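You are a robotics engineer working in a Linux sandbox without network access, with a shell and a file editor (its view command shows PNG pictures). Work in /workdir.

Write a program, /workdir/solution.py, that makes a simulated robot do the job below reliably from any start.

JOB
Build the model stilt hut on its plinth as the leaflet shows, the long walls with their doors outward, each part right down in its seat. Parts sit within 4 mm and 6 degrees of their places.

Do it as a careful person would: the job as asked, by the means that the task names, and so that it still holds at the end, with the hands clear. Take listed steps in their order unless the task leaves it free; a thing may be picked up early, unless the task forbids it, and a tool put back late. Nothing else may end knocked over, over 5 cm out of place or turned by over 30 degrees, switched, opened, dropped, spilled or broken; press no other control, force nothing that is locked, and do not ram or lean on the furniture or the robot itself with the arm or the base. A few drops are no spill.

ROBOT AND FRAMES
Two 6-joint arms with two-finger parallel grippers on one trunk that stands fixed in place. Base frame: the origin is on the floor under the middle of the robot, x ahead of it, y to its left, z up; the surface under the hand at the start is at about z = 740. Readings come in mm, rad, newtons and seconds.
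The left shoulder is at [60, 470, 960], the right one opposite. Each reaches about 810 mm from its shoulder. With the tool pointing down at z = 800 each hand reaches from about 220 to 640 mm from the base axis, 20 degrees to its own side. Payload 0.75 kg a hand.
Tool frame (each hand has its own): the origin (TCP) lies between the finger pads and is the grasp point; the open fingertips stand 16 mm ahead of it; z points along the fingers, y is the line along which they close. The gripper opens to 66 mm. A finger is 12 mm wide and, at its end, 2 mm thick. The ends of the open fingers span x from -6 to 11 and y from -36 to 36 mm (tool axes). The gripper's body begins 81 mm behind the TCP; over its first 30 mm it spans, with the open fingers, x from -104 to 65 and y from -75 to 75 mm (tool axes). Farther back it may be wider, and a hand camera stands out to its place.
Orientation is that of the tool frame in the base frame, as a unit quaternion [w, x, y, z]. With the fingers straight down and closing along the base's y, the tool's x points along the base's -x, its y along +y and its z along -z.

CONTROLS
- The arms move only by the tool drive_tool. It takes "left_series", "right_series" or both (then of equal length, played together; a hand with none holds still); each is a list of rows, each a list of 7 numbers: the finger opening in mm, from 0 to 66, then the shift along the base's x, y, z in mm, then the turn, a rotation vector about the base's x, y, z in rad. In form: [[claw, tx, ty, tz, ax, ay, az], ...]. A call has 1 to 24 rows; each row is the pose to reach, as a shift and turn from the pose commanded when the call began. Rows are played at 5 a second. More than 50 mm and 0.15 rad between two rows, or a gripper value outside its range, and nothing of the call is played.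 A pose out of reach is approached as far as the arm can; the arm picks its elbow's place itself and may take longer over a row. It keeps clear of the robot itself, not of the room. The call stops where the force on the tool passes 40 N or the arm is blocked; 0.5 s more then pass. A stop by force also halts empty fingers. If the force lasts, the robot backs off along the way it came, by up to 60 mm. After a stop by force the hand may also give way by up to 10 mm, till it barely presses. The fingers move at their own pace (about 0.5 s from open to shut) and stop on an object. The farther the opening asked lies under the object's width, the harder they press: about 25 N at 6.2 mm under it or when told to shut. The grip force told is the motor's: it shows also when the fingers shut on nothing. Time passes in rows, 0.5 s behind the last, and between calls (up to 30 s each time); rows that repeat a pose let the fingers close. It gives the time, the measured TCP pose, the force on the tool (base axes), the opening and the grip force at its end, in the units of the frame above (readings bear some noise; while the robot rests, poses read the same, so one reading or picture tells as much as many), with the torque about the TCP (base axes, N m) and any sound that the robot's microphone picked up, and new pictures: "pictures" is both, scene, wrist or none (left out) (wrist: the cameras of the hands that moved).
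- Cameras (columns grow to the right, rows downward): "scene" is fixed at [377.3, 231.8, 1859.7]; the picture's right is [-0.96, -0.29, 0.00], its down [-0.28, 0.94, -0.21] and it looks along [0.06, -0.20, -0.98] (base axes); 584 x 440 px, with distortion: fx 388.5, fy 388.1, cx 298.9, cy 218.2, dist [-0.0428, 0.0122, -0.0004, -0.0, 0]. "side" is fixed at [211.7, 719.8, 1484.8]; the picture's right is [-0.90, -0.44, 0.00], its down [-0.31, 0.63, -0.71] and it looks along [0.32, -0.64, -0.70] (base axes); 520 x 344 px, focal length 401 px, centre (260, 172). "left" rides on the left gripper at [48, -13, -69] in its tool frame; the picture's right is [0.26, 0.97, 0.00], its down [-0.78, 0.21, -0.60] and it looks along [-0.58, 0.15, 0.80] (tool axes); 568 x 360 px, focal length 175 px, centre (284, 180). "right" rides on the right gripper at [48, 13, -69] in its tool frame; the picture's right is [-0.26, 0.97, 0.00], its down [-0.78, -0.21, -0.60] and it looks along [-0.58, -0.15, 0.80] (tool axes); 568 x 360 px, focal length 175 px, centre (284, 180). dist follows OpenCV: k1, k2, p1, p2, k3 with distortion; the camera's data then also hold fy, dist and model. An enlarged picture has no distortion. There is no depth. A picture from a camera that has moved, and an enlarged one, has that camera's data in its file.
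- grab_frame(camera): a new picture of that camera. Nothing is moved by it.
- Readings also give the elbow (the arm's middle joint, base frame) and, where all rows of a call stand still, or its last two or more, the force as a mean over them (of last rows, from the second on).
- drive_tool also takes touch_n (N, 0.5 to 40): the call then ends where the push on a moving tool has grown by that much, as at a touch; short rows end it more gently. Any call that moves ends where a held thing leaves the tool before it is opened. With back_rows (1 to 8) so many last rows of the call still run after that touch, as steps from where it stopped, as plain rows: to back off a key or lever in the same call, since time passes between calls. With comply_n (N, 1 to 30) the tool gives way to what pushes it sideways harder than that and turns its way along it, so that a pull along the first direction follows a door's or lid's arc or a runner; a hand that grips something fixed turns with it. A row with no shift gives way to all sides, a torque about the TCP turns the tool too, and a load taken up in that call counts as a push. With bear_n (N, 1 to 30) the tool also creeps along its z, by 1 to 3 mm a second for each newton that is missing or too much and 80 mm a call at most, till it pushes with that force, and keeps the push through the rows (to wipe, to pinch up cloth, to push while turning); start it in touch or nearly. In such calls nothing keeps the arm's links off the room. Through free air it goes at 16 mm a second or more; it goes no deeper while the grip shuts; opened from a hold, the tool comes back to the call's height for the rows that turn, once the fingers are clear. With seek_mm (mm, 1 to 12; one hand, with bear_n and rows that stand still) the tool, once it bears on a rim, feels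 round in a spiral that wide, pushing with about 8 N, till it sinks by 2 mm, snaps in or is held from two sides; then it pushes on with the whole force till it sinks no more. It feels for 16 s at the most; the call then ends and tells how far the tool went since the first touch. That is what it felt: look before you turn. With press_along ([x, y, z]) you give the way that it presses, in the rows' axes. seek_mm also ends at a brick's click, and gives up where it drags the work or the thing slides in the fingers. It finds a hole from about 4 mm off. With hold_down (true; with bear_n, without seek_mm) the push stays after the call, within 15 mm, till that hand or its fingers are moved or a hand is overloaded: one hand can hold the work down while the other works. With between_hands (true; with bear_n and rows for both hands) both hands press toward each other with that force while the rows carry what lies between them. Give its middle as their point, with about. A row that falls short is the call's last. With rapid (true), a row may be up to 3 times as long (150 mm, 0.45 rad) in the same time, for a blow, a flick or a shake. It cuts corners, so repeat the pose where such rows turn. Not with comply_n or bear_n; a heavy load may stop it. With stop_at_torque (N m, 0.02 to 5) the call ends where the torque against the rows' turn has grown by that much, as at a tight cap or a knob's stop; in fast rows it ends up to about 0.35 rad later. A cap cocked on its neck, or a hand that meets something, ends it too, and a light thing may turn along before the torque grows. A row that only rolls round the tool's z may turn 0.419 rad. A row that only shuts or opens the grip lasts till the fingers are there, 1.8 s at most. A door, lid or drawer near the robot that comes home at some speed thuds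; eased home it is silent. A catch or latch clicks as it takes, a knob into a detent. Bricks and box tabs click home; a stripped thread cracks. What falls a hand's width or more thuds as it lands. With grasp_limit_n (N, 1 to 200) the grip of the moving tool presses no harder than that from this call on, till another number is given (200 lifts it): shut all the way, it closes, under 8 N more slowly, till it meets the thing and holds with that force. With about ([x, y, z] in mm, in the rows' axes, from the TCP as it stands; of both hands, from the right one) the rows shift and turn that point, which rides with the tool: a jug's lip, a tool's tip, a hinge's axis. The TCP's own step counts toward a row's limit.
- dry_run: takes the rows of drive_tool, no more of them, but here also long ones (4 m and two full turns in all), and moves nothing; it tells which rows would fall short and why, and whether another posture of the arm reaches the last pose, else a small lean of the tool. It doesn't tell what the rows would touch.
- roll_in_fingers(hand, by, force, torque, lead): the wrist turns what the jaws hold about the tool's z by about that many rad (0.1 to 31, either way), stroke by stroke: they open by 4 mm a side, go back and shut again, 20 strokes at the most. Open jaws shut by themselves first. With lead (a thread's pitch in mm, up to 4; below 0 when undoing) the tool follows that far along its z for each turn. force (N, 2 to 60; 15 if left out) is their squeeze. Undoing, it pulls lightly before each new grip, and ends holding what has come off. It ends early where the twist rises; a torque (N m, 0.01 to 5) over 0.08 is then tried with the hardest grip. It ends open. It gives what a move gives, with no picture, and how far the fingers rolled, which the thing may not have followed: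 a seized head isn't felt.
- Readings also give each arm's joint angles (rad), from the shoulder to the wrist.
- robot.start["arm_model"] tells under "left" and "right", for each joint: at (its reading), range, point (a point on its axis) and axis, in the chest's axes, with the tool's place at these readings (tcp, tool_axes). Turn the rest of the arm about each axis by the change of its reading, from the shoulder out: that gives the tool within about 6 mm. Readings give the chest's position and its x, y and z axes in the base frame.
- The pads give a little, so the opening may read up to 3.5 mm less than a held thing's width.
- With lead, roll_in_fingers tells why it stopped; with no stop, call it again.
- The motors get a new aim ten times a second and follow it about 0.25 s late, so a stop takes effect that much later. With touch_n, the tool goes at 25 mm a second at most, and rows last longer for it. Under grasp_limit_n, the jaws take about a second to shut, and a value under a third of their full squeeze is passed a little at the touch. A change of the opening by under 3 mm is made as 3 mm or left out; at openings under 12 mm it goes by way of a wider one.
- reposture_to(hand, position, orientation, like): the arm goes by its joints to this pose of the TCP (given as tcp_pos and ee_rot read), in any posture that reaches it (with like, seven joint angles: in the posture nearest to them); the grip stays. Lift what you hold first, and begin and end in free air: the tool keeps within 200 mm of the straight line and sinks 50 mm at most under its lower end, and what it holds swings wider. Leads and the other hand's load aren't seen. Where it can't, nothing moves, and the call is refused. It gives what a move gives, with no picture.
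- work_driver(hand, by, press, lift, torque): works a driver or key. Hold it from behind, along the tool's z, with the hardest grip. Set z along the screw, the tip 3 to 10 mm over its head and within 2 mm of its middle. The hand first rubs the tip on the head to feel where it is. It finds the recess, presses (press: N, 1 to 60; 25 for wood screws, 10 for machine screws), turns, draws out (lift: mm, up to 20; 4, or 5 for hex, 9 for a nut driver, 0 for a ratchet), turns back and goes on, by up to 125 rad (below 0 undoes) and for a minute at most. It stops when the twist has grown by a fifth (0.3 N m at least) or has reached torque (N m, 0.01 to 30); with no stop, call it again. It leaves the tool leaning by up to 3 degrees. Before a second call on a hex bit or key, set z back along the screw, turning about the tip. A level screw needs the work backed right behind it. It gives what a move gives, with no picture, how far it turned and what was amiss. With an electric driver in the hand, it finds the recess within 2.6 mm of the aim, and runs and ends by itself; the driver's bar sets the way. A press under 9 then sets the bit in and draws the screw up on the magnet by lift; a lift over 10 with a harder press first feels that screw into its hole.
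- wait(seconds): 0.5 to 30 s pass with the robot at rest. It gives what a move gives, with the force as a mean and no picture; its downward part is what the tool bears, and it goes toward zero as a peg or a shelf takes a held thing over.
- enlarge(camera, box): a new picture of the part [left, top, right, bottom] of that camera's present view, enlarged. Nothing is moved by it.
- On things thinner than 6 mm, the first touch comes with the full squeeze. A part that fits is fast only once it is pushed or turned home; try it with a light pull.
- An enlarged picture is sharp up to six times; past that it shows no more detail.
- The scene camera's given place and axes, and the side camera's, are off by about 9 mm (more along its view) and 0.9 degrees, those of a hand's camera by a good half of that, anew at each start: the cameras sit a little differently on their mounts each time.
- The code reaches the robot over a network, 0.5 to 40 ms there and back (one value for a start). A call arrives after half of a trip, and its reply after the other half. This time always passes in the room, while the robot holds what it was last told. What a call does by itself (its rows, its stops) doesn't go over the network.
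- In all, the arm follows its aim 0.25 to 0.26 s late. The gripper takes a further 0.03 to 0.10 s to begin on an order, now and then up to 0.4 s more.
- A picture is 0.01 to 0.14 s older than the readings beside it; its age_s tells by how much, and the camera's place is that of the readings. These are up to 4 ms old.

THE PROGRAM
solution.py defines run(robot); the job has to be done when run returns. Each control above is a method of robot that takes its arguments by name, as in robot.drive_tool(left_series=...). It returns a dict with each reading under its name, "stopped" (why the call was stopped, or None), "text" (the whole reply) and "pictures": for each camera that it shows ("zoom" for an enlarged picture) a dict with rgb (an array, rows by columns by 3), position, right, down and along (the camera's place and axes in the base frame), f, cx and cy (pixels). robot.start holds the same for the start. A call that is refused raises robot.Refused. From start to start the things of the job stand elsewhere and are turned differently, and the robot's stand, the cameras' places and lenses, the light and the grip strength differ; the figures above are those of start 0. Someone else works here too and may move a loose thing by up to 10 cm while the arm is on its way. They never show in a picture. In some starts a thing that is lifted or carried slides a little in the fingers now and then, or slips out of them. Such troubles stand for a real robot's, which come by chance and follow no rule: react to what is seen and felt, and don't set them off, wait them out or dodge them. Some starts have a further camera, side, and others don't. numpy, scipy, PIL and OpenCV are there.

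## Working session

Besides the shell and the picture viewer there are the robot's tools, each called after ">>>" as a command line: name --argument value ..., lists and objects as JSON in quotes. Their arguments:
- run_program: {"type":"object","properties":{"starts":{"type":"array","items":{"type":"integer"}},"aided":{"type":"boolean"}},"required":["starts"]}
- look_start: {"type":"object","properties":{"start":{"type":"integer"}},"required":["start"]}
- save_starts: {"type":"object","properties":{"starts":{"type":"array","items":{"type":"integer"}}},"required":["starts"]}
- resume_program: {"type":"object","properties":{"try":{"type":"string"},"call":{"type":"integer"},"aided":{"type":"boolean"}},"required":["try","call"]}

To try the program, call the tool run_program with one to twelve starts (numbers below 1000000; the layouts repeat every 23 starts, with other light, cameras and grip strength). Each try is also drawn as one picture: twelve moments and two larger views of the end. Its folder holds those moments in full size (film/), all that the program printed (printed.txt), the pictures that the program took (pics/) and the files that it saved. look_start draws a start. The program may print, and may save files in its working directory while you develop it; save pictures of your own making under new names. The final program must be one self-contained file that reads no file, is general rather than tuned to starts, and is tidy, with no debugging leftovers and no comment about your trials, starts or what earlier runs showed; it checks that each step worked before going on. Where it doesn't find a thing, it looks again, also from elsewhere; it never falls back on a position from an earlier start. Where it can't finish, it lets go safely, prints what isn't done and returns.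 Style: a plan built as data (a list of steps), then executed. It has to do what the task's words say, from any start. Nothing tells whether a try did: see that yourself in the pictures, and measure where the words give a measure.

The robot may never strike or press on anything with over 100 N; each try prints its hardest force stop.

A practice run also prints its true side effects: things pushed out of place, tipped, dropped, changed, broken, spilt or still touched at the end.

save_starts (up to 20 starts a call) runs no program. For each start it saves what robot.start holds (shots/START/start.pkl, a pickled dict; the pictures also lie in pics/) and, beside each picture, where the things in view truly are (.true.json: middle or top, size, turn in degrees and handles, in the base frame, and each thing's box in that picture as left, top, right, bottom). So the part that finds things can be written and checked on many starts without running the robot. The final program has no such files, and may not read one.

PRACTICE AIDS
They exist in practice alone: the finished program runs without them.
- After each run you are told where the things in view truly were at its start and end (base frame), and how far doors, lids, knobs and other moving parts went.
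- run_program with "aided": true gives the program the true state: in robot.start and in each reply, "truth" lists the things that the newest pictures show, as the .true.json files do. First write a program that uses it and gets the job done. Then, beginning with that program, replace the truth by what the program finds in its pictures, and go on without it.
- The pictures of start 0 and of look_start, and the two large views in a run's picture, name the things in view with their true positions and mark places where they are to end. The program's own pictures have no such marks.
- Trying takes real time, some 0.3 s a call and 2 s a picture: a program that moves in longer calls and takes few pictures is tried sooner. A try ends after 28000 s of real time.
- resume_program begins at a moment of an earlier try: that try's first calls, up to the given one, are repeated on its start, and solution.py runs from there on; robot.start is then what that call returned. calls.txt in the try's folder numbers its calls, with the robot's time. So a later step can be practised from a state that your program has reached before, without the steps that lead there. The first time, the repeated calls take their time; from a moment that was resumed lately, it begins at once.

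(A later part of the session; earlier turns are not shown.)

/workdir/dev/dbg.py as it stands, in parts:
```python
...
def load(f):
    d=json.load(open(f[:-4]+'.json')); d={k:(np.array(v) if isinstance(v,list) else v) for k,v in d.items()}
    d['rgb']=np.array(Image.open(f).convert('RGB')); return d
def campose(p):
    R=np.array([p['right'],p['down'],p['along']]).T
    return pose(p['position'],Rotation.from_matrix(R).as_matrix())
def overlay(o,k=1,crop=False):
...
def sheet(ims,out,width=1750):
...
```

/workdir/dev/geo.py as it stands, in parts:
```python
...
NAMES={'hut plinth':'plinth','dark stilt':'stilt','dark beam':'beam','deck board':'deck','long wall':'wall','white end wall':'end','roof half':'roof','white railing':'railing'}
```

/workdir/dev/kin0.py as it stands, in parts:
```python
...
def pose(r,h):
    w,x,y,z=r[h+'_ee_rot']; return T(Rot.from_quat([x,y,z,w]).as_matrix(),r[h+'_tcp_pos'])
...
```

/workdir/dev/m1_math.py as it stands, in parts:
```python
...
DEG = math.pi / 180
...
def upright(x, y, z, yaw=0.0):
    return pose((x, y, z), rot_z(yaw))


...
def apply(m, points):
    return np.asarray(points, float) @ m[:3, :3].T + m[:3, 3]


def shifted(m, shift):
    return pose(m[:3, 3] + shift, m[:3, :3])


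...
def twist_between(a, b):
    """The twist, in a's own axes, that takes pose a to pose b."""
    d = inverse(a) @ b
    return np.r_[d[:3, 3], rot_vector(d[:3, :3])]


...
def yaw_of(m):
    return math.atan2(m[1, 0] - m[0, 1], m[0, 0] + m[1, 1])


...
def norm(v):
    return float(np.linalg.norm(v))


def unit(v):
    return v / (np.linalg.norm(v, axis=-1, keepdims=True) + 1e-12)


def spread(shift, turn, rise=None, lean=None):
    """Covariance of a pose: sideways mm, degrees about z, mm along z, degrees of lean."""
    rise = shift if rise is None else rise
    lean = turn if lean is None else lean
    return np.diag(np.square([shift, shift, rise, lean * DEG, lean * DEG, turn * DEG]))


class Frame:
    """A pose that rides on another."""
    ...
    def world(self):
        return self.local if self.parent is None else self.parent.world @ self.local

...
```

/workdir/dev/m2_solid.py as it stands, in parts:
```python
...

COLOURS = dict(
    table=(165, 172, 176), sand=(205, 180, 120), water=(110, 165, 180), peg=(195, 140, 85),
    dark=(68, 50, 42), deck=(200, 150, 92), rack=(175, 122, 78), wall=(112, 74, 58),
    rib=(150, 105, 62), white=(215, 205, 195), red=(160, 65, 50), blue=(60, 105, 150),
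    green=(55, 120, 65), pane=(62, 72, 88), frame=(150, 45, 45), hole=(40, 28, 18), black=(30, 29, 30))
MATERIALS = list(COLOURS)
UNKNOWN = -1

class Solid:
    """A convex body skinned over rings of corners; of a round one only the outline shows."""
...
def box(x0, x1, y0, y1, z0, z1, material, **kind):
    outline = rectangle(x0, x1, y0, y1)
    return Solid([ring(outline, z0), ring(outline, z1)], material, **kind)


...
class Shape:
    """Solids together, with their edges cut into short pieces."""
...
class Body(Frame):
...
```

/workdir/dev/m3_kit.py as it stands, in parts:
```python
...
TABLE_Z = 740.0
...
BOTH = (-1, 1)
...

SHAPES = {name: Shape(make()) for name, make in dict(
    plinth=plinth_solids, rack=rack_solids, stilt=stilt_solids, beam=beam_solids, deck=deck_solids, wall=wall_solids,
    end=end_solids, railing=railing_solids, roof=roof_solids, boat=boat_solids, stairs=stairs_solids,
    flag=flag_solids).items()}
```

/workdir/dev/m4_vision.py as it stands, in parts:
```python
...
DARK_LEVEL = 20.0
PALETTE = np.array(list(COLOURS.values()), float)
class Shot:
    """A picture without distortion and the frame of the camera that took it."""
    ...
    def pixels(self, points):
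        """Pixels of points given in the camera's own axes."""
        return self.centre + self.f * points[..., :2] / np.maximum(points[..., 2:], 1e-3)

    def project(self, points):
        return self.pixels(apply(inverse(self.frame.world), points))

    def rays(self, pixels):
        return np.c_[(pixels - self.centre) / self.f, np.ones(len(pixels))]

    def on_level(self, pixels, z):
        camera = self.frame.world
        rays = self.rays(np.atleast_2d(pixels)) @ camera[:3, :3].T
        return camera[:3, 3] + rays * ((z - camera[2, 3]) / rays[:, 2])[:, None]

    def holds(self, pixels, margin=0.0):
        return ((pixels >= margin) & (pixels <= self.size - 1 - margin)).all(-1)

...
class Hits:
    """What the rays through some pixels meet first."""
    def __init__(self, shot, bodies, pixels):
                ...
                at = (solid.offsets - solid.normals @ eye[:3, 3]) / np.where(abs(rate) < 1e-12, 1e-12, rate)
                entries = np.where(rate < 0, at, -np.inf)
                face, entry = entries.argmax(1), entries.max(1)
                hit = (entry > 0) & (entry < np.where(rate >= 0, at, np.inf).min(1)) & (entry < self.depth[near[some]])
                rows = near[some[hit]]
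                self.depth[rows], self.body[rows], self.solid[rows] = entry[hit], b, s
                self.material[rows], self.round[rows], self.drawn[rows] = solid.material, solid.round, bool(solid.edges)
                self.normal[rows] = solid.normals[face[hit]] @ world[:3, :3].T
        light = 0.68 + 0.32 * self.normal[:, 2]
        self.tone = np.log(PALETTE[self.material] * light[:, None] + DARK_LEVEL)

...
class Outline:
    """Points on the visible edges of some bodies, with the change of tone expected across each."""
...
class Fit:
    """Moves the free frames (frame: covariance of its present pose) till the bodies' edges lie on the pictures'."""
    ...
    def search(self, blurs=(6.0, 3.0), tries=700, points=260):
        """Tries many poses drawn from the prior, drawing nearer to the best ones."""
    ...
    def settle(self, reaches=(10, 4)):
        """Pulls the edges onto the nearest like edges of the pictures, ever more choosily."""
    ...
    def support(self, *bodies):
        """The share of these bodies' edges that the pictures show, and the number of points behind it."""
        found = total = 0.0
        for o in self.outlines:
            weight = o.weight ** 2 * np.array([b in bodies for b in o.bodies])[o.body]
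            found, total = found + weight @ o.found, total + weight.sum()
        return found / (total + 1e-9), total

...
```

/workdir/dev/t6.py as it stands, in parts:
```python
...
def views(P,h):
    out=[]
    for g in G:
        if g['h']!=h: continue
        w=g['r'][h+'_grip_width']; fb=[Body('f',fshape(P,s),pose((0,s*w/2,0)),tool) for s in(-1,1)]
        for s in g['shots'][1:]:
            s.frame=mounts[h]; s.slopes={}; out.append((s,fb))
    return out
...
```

View /workdir/v/a.png

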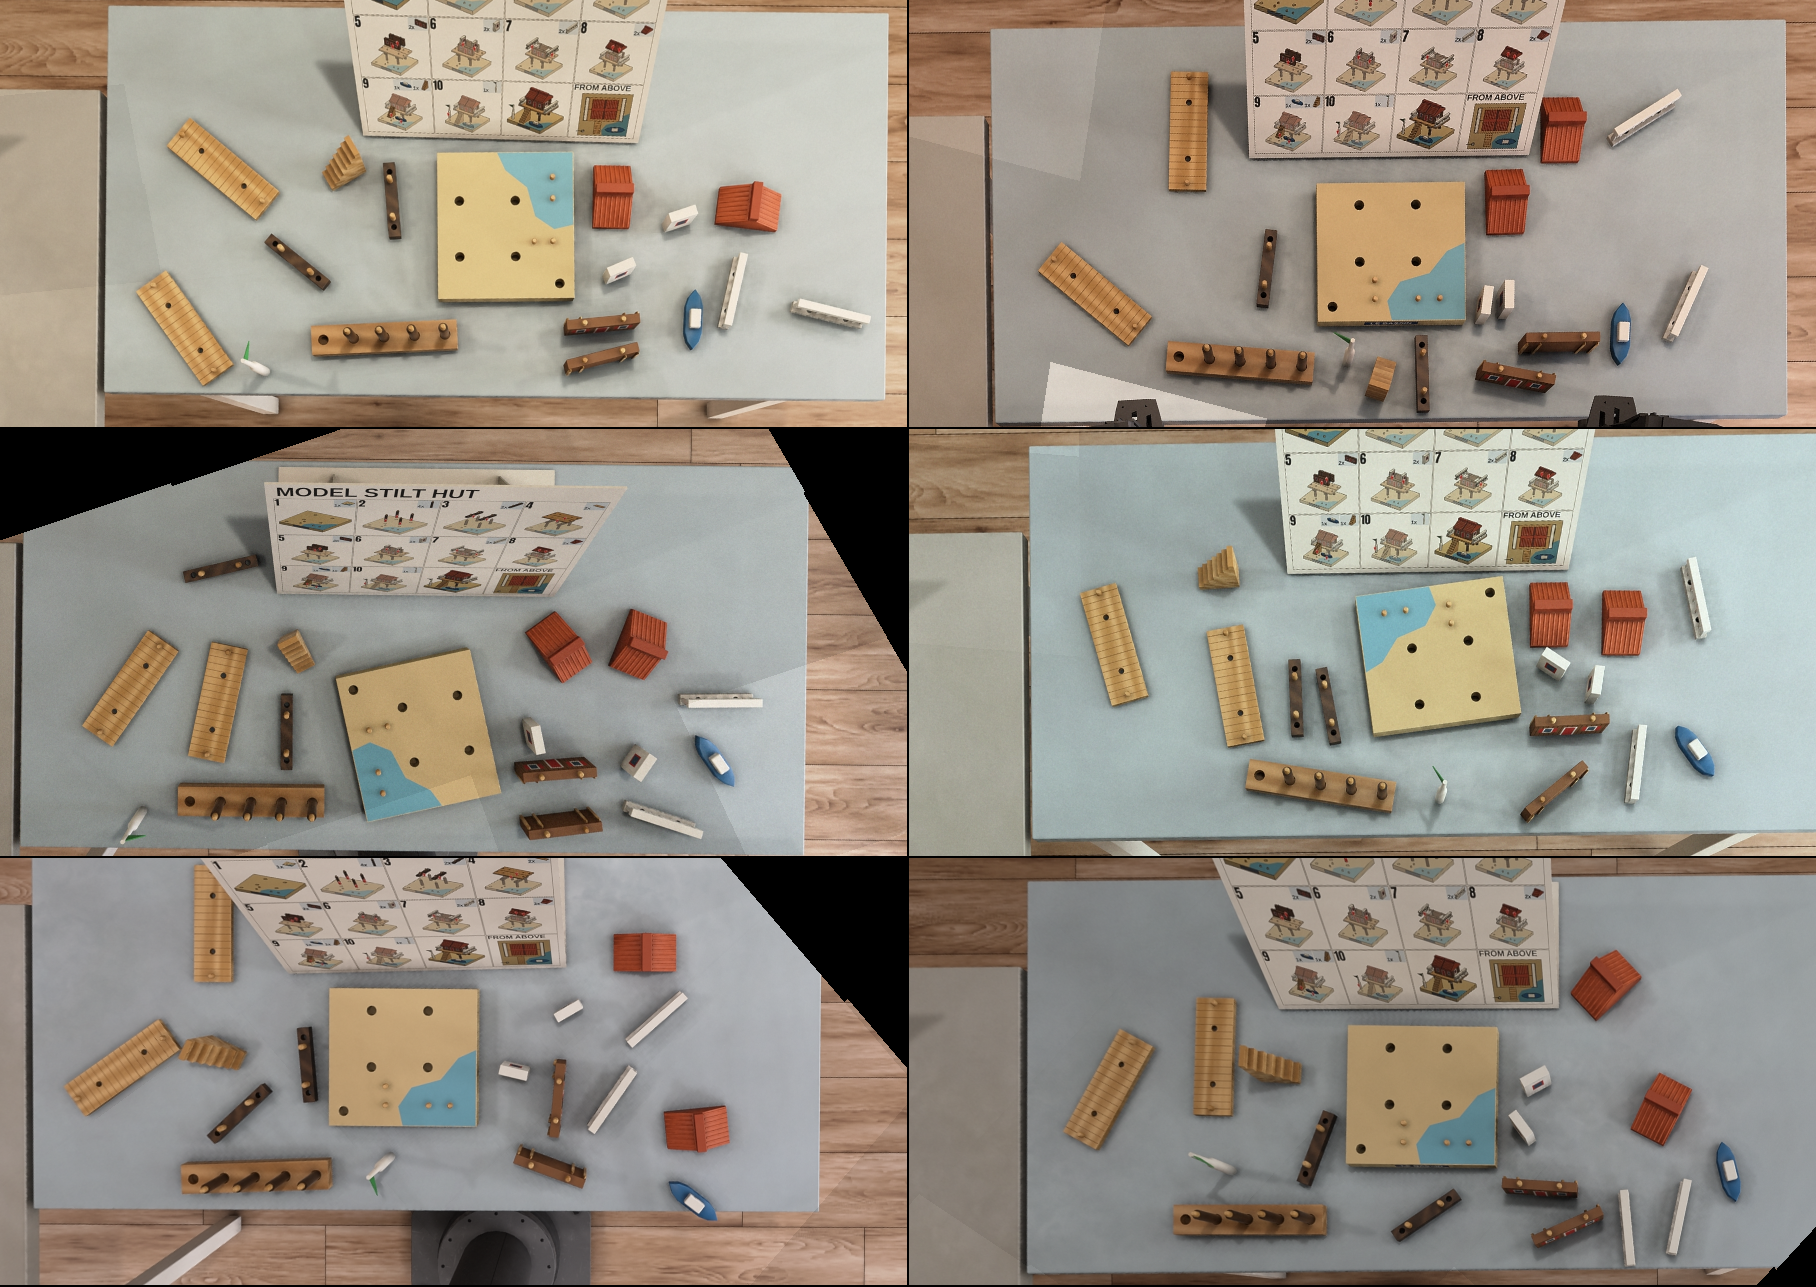

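```bash
cd /workdir; df -h /workdir | tail -1; cat > dev/t9.py <<'EOF'
from dbg import *
np.set_printoptions(suppress=True,precision=1)
p=load('runs/003_start0/pics/006_zoom.png'); s=Shot(p,Frame(campose(p)))
q=load('runs/003_start0/pics/001_zoom.png'); t=Shot(q,Frame(campose(q)))
A=np.array([(1446-1168,466-443),(1591-1168,588-443),(1504-1168,861-443),(1314-1168,801-443)],float)
B=np.array([(304,10),(391,170),(259,333),(124,146)],float)
P=[]
for a,b in zip(A,B):
    M=np.zeros((3,3)); v=np.zeros(3)
    for sh,x in((s,a),(t,b)):
        d=unit(sh.frame.world[:3,:3]@sh.rays(x[None])[0]); K=np.eye(3)-np.outer(d,d); M+=K; v+=K@sh.frame.world[:3,3]
    P.append(np.linalg.solve(M,v)); print(P[-1])
print([norm(P[i]-P[i-1]) for i in range(4)])
print(s.on_level(A[1:3],742))
EOF
python3 dev/t9.py
```

```text
/dev/vda        252G  2.4G   79G   3% /
[ 800.4 -183.6 1021.7]
[ 655.6 -181.6  779.4]
[648.5 221.4 777. ]
[ 797.5  220.5 1021.7]
[404.12014870312004, 282.32708397678545, 403.0199645266312, 286.5001029789596]
[[ 671.  -193.9  742. ]
 [ 660.3  222.5  742. ]]
```

```bash
cd /workdir; cat > dev/m5_find.py <<'EOF'
from m3_kit import *
from m4_vision import *
# ---------------------------------------------------------------- finding things in a picture


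def camera_pose(picture):
    axes = np.array([picture["right"], picture["down"], picture["along"]]).T
    return pose(picture["position"], Rotation.from_matrix(axes).as_matrix())


def stitch(whole, tiles):
    """One large picture from enlarged parts of a view, all as bright as the whole view."""
    f = max(tile["f"] for tile in tiles)
    spans = [(np.array([[0, 0], t["rgb"].shape[1::-1]]) - (t["cx"], t["cy"])) * f / t["f"] for t in tiles]
    low, high = np.floor(np.min(spans, (0, 1))), np.ceil(np.max(spans, (0, 1)))
    size = tuple(int(n) for n in high - low)

    def lay(picture, layer):
        scale = f / picture["f"]
        shift = -low - 0.5 - scale * (np.array([picture["cx"], picture["cy"]]) - 0.5)
        return cv2.warpAffine(layer, np.c_[scale * np.eye(2), shift], size, flags=cv2.INTER_CUBIC)

    guide = lay(whole, whole["rgb"])
    rgb, best = guide.copy(), np.zeros(size[::-1], np.uint8)
    for tile in tiles:
        rows, columns = np.indices(tile["rgb"].shape[:2])
        depth = np.minimum(np.minimum(rows, rows[::-1]), np.minimum(columns, columns[:, ::-1]))
        laid, inner = lay(tile, tile["rgb"]), lay(tile, np.clip(depth - 2, 0, 255).astype(np.uint8))
        fair = (inner > 0) & (guide[..., 1] > 40)
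        gain = np.median(guide[fair][::7] / (laid[fair][::7] + 0.5), axis=0) if fair.any() else 1.0
        rgb[inner > best] = np.clip(laid[inner > best] * gain, 0, 255)
        best = np.maximum(best, inner)
    return dict(rgb=rgb, f=f, cx=-low[0], cy=-low[1])
EOF
cat > dev/t10.py <<'EOF'
from dbg import *
from m5_find import *
from geo import NAMES
np.set_printoptions(suppress=True,precision=2)
S={}
for d in sorted(glob.glob('runs/007_*')):
    V=pickle.load(open(d+'/views.pkl','rb')); P=V[0]['pics']; cam=Frame(campose(P[0]))
    import time; t0=time.time(); pic=stitch(P[0],P[1:]); s=Shot(pic,cam); t1=time.time()
    B=[]
    for t in V[0]['r']['truth']:
        k=NAMES[t['name']]; M=upright(*t['centre'][:2],t['foot_top_z'][0],t['yaw']*DEG)
        if k=='wall': M=M@upright(0,-1.75,0)
        B.append(Body(k,SHAPES[k],M))
    table=Body('table',Shape([box(300,800,-500,500,720,740,'table')]),np.eye(4))
    Fit([(s,B)],{cam:spread(10,1)},[table],8).search((12.,6.,3.)).settle()
    f=Fit([(s,B)],{cam:spread(10,1),**{b:spread(.5,.5,.1,.1) for b in B}},[table]).settle((4,3))
    print(d,pic['rgb'].shape,round(t1-t0,2),twist_between(campose(P[0]),cam.world)*[1,1,1,57,57,57],np.array([f.support(b)[0] for b in B]))
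    px=np.stack(np.meshgrid(np.arange(0,s.size[0],3),np.arange(0,s.size[1],3)),-1).reshape(-1,2)
    H=Hits(s,B+[table],px.astype(float)); c=np.log(s.rgb[px[:,1],px[:,0]]+DARK_LEVEL)
    t=np.median(c[H.material==0],0); c=c-t; F=np.c_[c[:,0]-c[:,1],c[:,2]-c[:,1],c[:,1]]
    for m in np.unique(H.material):
        if m<0: continue
        for nm,k in(('top',H.normal[:,2]>.7),('side',H.normal[:,2]<.7)):
            x=F[(H.material==m)&k]
            if len(x)>15: S.setdefault((MATERIALS[m],nm),[]).append(np.r_[np.median(x,0),(np.percentile(x,80,0)-np.percentile(x,20,0))/1.68])
    Image.fromarray(pic['rgb']).save('v/a.png')
for k,v in sorted(S.items()): v=np.array(v); print(k,len(v),v.mean(0),v.std(0)[:3])
EOF
python3 dev/t10.py
```

```text
runs/007_start12 (1054, 1789, 3) 0.49 [-12.33   5.36 -16.78   0.28  -0.04  -0.55] [0.92 0.8  0.82 0.87 0.9  0.97 0.96 0.78 0.88 0.96 0.77 0.97 0.94 0.83
 0.89 0.98]
runs/007_start14 (1346, 1780, 3) 0.56 [10.21  1.94 -6.32 -0.51  0.12  0.51] [0.92 0.8  0.81 0.82 0.85 0.95 0.98 0.73 0.81 0.94 0.9  0.94 0.97 0.9
 0.85 0.93]
runs/007_start16 (1353, 1789, 3) 0.55 [-7.22 -3.39 -7.6   0.25  0.   -0.69] [0.93 0.61 0.61 0.67 0.68 0.98 0.98 0.82 0.94 0.95 0.74 0.94 0.97 0.9
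 0.92 0.99]
runs/007_start19 (1047, 1779, 3) 0.42 [11.71  0.32 11.53  0.39 -0.47  0.75] [0.87 0.8  0.82 0.87 0.91 0.8  0.98 0.81 0.93 0.94 0.75 0.98 0.95 0.87
 0.86 0.94]
runs/007_start2 (1360, 1800, 3) 0.5 [ 7.66 -2.25 -3.14  0.48 -0.63 -0.07] [0.95 0.78 0.7  0.72 0.76 0.94 0.89 0.86 0.92 0.97 0.97 0.96 0.92 0.87
 0.86 0.95]
runs/007_start8 (1357, 1796, 3) 0.52 [3.83 3.73 8.43 0.54 0.91 0.21] [0.91 0.72 0.62 0.67 0.65 0.98 0.95 0.82 0.72 0.94 0.9  0.92 0.94 0.76
 0.93 0.95]
('dark', 'side') 6 [ 0.26 -0.21 -1.05  0.09  0.1   0.26] [0.02 0.03 0.1 ]
('dark', 'top') 6 [ 0.22 -0.15 -0.87  0.04  0.04  0.12] [0.02 0.02 0.1 ]
('deck', 'side') 6 [ 0.18 -0.23 -0.47  0.07  0.12  0.22] [0.02 0.05 0.1 ]
('deck', 'top') 6 [ 0.26 -0.38 -0.15  0.03  0.05  0.11] [0.01 0.02 0.02]
('frame', 'side') 5 [ 0.62 -0.06 -1.16  0.39  0.07  0.27] [0.09 0.02 0.17]
('hole', 'top') 6 [ 0.2  -0.29 -1.19  0.07  0.16  0.36] [0.01 0.03 0.23]
('pane', 'side') 1 [-0.05 -0.01 -1.03  0.08  0.07  0.25] [0. 0. 0.]
('peg', 'side') 6 [ 0.27 -0.37 -0.35  0.05  0.08  0.24] [0.02 0.02 0.08]
('peg', 'top') 6 [ 0.23 -0.32 -0.05  0.03  0.04  0.11] [0.02 0.02 0.03]
('red', 'side') 6 [ 0.65 -0.27 -1.06  0.16  0.1   0.23] [0.04 0.03 0.19]
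('red', 'top') 6 [ 0.67 -0.32 -0.66  0.08  0.08  0.21] [0.01 0.02 0.04]
('rib', 'side') 5 [ 0.24 -0.26 -0.78  0.08  0.09  0.47] [0.04 0.06 0.17]
('rib', 'top') 1 [ 0.29 -0.35 -0.72  0.11  0.17  0.42] [0. 0. 0.]
('sand', 'side') 6 [ 0.13 -0.24 -0.45  0.04  0.09  0.18] [0.01 0.04 0.13]
('sand', 'top') 6 [ 0.15 -0.28  0.07  0.01  0.01  0.02] [0.02 0.01 0.01]
('table', 'side') 4 [-0.    0.   -0.02  0.01  0.01  0.09] [0.01 0.   0.04]
('table', 'top') 6 [-0.   -0.    0.    0.03  0.02  0.14] [0. 0. 0.]
('wall', 'side') 6 [ 0.33 -0.24 -1.08  0.07  0.08  0.21] [0.02 0.04 0.11]
('wall', 'top') 6 [ 0.34 -0.28 -0.56  0.02  0.03  0.07] [0.01 0.01 0.02]
('water', 'top') 6 [-0.27  0.07 -0.    0.01  0.01  0.02] [0.02 0.01 0.03]
('white', 'side') 6 [ 0.06 -0.05 -0.16  0.03  0.03  0.26] [0.01 0.02 0.15]
('white', 'top') 6 [ 0.05 -0.03  0.28  0.01  0.01  0.08] [0.01 0.02 0.03]
```

```bash
cd /workdir; python3 - <<'EOF'
s=open('dev/m2_solid.py').read()
a=s.index('COLOURS = dict('); b=s.index('MATERIALS')
s=s[:a]+'''COLOURS = dict(
    table=(165, 172, 176), sand=(210, 186, 139), water=(121, 172, 190), peg=(201, 163, 115),
    dark=(77, 60, 51), deck=(186, 145, 95), rack=(172, 128, 90), wall=(128, 90, 65),
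    rib=(160, 120, 80), white=(237, 234, 232), red=(167, 79, 54), blue=(62, 115, 160),
    green=(55, 125, 70), pane=(70, 80, 92), frame=(150, 62, 58), hole=(48, 38, 26), black=(30, 29, 30),
    paper=(205, 202, 195))
'''+s[b:]
open('dev/m2_solid.py','w').write(s)
s=open('dev/m4_vision.py').read()
s=s.replace("0.68 + 0.32 * self.normal","0.63 + 0.37 * self.normal")
open('dev/m4_vision.py','w').write(s)
s=open('dev/m3_kit.py').read()
s=s.replace('''SHAPES = {''','''def leaflet_solids():
    board = [(0, 3), (3, 0), (150, 252), (147, 255)]
    return [Solid([[(x, s * 207.5, z) for x, z in board] for s in BOTH], "paper")]


SHAPES = {''').replace("flag=flag_solids)","flag=flag_solids, leaflet=leaflet_solids)")
open('dev/m3_kit.py','w').write(s)
EOF
cat >> dev/m5_find.py <<'EOF'


def tint_of(log_colour):
    return np.stack([log_colour[..., 0] - log_colour[..., 1], log_colour[..., 2] - log_colour[..., 1], log_colour[..., 1]], -1)


class Tints:
    """How much each pixel of a shot looks like each material, from -1 to 1, judged against the table's colour."""

    def __init__(self, shot):
        self.shot, self.maps = shot, {}
        self.step = max(1, round(shot.f / norm(shot.frame.world[:3, 3] - (500, 0, TABLE_Z)) * 1.6))
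        small = cv2.resize(shot.rgb, None, fx=1 / self.step, fy=1 / self.step, interpolation=cv2.INTER_AREA)
        tint = tint_of(np.log(small.astype(np.float32) + DARK_LEVEL))
        spots = shot.project([(x, y, TABLE_Z) for x in range(330, 680, 12) for y in range(-480, 480, 12)])
        rows, columns = self.cells(spots[shot.holds(spots, 4)], small.shape)
        samples = tint[rows, columns]
        samples = samples[(abs(samples[:, :2]).max(1) < 0.13) & (samples[:, 2] > 4.3)]
        table = np.median(samples, axis=0) if len(samples) else tint_of(np.log(PALETTE[0] + DARK_LEVEL))
        self.tint = tint - table.astype(np.float32)
        self.unlike_table = self.misfit(0, 0.035, 0.55, 0.1)

    def cells(self, pixels, shape):
        cells = np.rint((pixels + 0.5) / self.step - 0.5).astype(int)
        return np.clip(cells[..., 1], 0, shape[0] - 1), np.clip(cells[..., 0], 0, shape[1] - 1)

    def misfit(self, material, width, shade, shine):
        own = tint_of(np.log((PALETTE[material] + DARK_LEVEL) / (PALETTE[0] + DARK_LEVEL))).astype(np.float32)
        gap = self.tint - own
        width = width + 0.2 * norm(own[:2])
        too_far = np.maximum(0, np.maximum(gap[..., 2] - shine, -gap[..., 2] - shade))
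        return (gap[..., 0] ** 2 + gap[..., 1] ** 2) / width ** 2 + (too_far / 0.07) ** 2

    def likeness(self, material):
        if material not in self.maps:
            if material == 0:
                self.maps[0] = np.clip(1 - self.unlike_table / 8, -1, 1)
            else:
                misfit = self.misfit(material, 0.035, 0.75, 0.2)
                self.maps[material] = np.clip(np.minimum(1.2 - misfit / 5, (self.unlike_table - misfit) / 3), -1, 1)
        return self.maps[material]

    def read(self, materials, pixels):
        """Likeness at pixels (tries x points x 2) to the material of each point; 0 outside the picture."""
        rows, columns = self.cells(pixels, self.tint.shape)
        out = np.zeros(rows.shape, np.float32)
        for material in np.unique(materials):
            some = materials == material
            out[:, some] = self.likeness(material)[rows[:, some], columns[:, some]]
        return out * self.shot.holds(pixels)


class Stamp:
    """The pixels that a body covers in a shot and those just round it, with their materials."""

    def __init__(self, shot, body, others=(), count=500):
        self.anchor = shot.project(apply(body.world, body.shape.middle))
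        corners = shot.project(apply(body.world, body.shape.corners))
        low, high = corners.min(0), corners.max(0)
        pitch = math.sqrt(cv2.contourArea(cv2.convexHull(corners.astype(np.float32))) / count * 2.5) + 1e-3
        pitch = max(pitch, (high - low).max() / 60)
        grid = np.stack(np.meshgrid(*(np.arange(a - 2.2 * pitch, b + 2.2 * pitch, pitch) for a, b in zip(low, high))), -1)
        hits = Hits(shot, [body] + [o for o in others if o is not body], grid.reshape(-1, 2))
        inside = hits.body == 0
        self.materials = hits.material[inside]
        self.main = np.bincount(self.materials).argmax() if inside.any() else 0
        round_it = cv2.dilate(inside.reshape(grid.shape[:2]).astype(np.uint8), np.ones((3, 3))).ravel() > 0
        self.inner = grid.reshape(-1, 2)[inside] - self.anchor
        self.outer = grid.reshape(-1, 2)[round_it & (hits.material <= 0)] - self.anchor

    def scores(self, tints, anchors):
        """How well the colours fit with the body's middle at these pixels."""
        inner = tints.read(self.materials, anchors[:, None] + self.inner)
        outer = tints.read(np.full(len(self.outer), self.main), anchors[:, None] + self.outer)
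        return inner.sum(1) / (len(self.inner) + 1e-9) - np.maximum(outer, 0).sum(1) / (len(self.outer) + 1e-9)


def likely_poses(tints, shape, rests, spots, count):
    """The poses whose colours fit best, of a shape in any of these resting poses with its middle over any of these spots."""
    shot, found = tints.shot, []
    materials = np.unique([s.material for s in shape.solids])
    for rest in rests:
        middle = apply(rest, shape.middle)
        points = np.c_[spots, np.full(len(spots), middle[2])]
        anchors = shot.project(points)
        near = anchors[:, None] + [(0, 0), (4, 0), (-4, 0), (0, 4), (0, -4)]
        hopeful = np.max([tints.read(np.full(5, m), near).max(1) for m in materials], axis=0) > 0.3
        points, anchors = points[hopeful], anchors[hopeful]
        blocks = np.unique(points[:, :2] // 130, axis=0, return_inverse=True)[1].ravel()
        turns = int(np.clip(2 * math.pi * norm((shape.high - shape.low)[:2]) / 16, 16, 48)) // 4 * 4
        for block, turn in itertools.product(np.unique(blocks), range(turns)):
            rows = np.flatnonzero(blocks == block)
            centred = upright(0, 0, 0, 2 * math.pi * turn / turns) @ shifted(rest, -middle)
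            stamp = Stamp(shot, Body("", shape, shifted(centred, points[rows].mean(0))), count=250)
            scores = stamp.scores(tints, anchors[rows])
            found += [(scores[i], shifted(centred, points[rows[i]])) for i in np.argsort(-scores)[:12] if scores[i] > 0.1]
    found.sort(key=lambda item: -item[0])
    kept = []
    for score, place in found:
        rivals = [other for _, other in kept if norm(other[:3, 3] - place[:3, 3]) < 0.5 * shape.radius]
        if len(rivals) < 4 and all(norm(other[:3, :3] - place[:3, :3]) > 0.7 for other in rivals):
            kept.append((score, place))
            if len(kept) == count:
                break
    return kept
EOF
cat > dev/t11.py <<'EOF'
from dbg import *
from m5_find import *
import time,sys
np.set_printoptions(suppress=True,precision=2)
N=dict(leaflet=1,plinth=1,rack=1,deck=2,roof=2,beam=2,wall=2,stairs=1,boat=1,railing=2,end=2,flag=1)
ims=[]
for d in sorted(glob.glob('runs/007_*'))[int(sys.argv[1]):int(sys.argv[2])]:
    V=pickle.load(open(d+'/views.pkl','rb')); P=V[0]['pics']; cam=Frame(campose(P[0]))
    s=Shot(stitch(P[0],P[1:]),cam); T=Tints(s); B=[]
    table=Body('table',Shape([box(300,800,-500,500,720,740,'table')]),np.eye(4))
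    for k,n in N.items():
        t0=time.time(); st=8 if k in('leaflet','plinth') else 4
        spots=np.array([(x,y) for x in range(260,860,st) for y in range(-640,640,st)],float)
        C=likely_poses(T,SHAPES[k],[upright(0,0,740)],spots,4+3*n); t1=time.time(); R=[]
        for sc,M in C:
            b=Body(k,SHAPES[k],M); 
            f=Fit([(s,[b])],{b:spread(4,6,.01,.01)},B+[table]).search((3.,),300,150).settle((6,3))
            st=Stamp(s,b,B); R.append((f.support(b)[0],float(st.scores(T,st.anchor[None])[0]),sc,b))
        R.sort(key=lambda r:-r[0]-r[1]); print(k,round(t1-t0,1),round(time.time()-t1,1),' '.join('[%.2f %.2f %.2f|%d %d %d]'%(*r[:3],*r[3].world[:2,3],yaw_of(r[3].world)/DEG) for r in R[:n+3]))
        K=[]
        for r in R:
            if len(K)<n and all(norm(r[3].world[:3,3]-o.world[:3,3])>15 for o in K): K.append(r[3])
        B+=K
    f=Fit([(s,B)],{},[table]); o=Outline(s,B,[table],3); ims.append(overlay(o,1,True))
sheet(ims,'v/a.png',1900)
EOF
python3 dev/t11.py 0 2
```

```text
leaflet 2.1 0.2 [0.78 0.52 0.52|681 -90 -1] [0.37 0.53 0.66|471 516 89] [0.39 0.40 0.43|343 507 89] [0.38 0.40 0.45|477 605 0]
plinth 2.1 0.1 [0.62 0.94 0.30|537 -97 0] [0.65 0.89 0.88|536 -97 0] [0.13 0.56 0.23|526 -91 -8] [0.39 0.16 0.28|539 -97 179]
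rack 3.9 0.1 [0.75 0.90 0.71|373 84 92] [0.74 0.90 0.71|373 84 -87] [0.32 0.31 0.33|773 614 89] [0.29 0.30 0.33|773 614 -90]
deck 4.9 0.2 [0.90 0.96 0.94|628 327 -129] [0.89 0.96 0.94|628 327 50] [0.79 0.92 0.82|388 384 -144] [0.79 0.92 0.82|388 384 35] [0.45 0.43 0.47|257 416 88]
roof 1.3 0.1 [0.92 0.95 0.90|586 -256 88] [0.91 0.95 0.90|586 -256 -91] [0.94 0.70 0.78|568 -462 173] [0.94 0.70 0.78|568 -462 -7] [0.91 0.70 0.45|568 -462 -6]
beam 4.7 0.1 [0.96 0.85 0.69|487 214 -38] [0.95 0.85 0.69|487 214 141] [0.95 0.80 0.87|580 72 94] [0.96 0.77 0.87|580 72 -85] [0.41 0.25 0.23|260 297 163]
wall 7.1 0.1 [0.82 0.78 0.46|390 -238 -84] [0.74 0.84 0.64|341 -238 104] [0.62 0.66 0.52|341 -238 -75] [0.46 0.42 0.43|355 27 92] [0.33 0.33 0.42|274 -138 89]
stairs 2.0 0.1 [0.72 0.91 0.89|624 145 -149] [0.53 0.85 0.50|331 341 -146] [0.58 0.72 0.57|580 271 57] [0.36 0.89 0.49|436 419 -174]
boat 3.2 0.0 [0.95 0.62 0.67|401 -379 -2] [0.93 0.62 0.67|401 -379 177]
railing 4.6 0.1 [0.76 0.83 0.70|442 -437 77] [0.75 0.83 0.70|442 -437 -103] [0.75 0.82 0.62|409 -581 166] [0.76 0.80 0.62|409 -581 -13] [0.64 0.48 0.48|720 -292 77]
end 1.6 0.1 [0.63 0.86 0.37|704 -285 -93] [0.88 0.56 0.42|547 -354 19] [0.61 0.82 0.37|704 -285 86] [0.86 0.56 0.42|547 -354 -160] [0.89 0.52 0.53|470 -265 -157]
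flag 1.5 0.1 [0.45 0.47 0.30|687 106 -162] [0.48 0.25 0.33|734 111 -161] [0.18 0.52 0.34|676 -285 134] [0.76 -0.18 0.32|814 -313 160]
leaflet 1.9 0.3 [0.89 0.38 0.52|658 -56 0] [0.19 0.58 0.72|368 521 81] [0.36 0.34 0.44|396 616 -89] [0.46 0.17 0.40|667 -56 178]
plinth 2.1 0.1 [0.90 0.93 0.86|497 -60 -89] [0.32 0.64 0.26|491 -55 -85] [0.18 0.69 0.28|503 -61 -96] [0.37 0.16 0.20|496 -60 90]
rack 3.6 0.1 [0.78 0.91 0.75|336 163 -94] [0.78 0.90 0.75|336 163 85] [0.32 0.26 0.25|733 635 -89] [0.32 0.27 0.25|733 635 90]
deck 3.9 0.1 [0.97 0.98 0.89|441 382 -129] [0.97 0.98 0.89|441 382 50] [0.97 0.93 0.87|685 241 -1] [0.96 0.93 0.87|685 241 178] [0.00 0.65 0.40|580 -83 -89]
roof 1.1 0.1 [0.96 0.94 0.86|579 -233 91] [0.95 0.94 0.86|579 -233 -88] [0.95 0.89 0.87|687 -316 90] [0.92 0.88 0.87|687 -316 -89] [0.40 0.41 0.46|687 -316 65]
beam 4.0 0.1 [0.98 0.82 0.77|478 123 83] [0.97 0.82 0.77|478 123 -96] [0.98 0.70 0.54|320 -109 91] [0.96 0.70 0.54|320 -109 -88] [0.57 0.13 0.31|358 -309 0]
wall 6.9 0.2 [0.90 0.70 0.51|310 -244 -100] [0.71 0.72 0.69|362 -308 90] [0.49 0.50 0.52|362 -308 -89] [0.29 0.63 0.38|317 169 80] [0.35 0.41 0.42|309 106 83]
stairs 2.1 0.1 [0.96 0.78 0.95|313 -46 71] [0.78 0.81 0.53|612 240 178] [0.67 0.86 0.51|393 327 49] [0.48 0.81 0.51|477 430 80]
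boat 3.3 0.0 [0.97 0.60 0.58|380 -407 -2] [0.96 0.60 0.58|380 -407 177]
railing 5.0 0.1 [0.82 0.71 0.70|421 -501 -114] [0.88 0.64 0.56|700 -439 32] [0.88 0.64 0.56|700 -439 -147] [0.81 0.69 0.70|421 -501 65] [0.82 0.69 0.45|763 -287 76]
end 1.6 0.1 [0.82 0.48 0.49|425 -230 89] [0.81 0.45 0.49|425 -230 -90] [0.82 0.40 0.51|417 -198 83] [0.83 0.40 0.51|417 -198 -96] [0.54 0.66 0.39|447 -506 66]
flag 1.5 0.1 [0.53 0.23 0.30|404 -200 154] [0.40 0.34 0.40|338 3 133] [0.31 0.33 0.37|338 3 -179] [0.51 0.12 0.30|702 -267 159]
```

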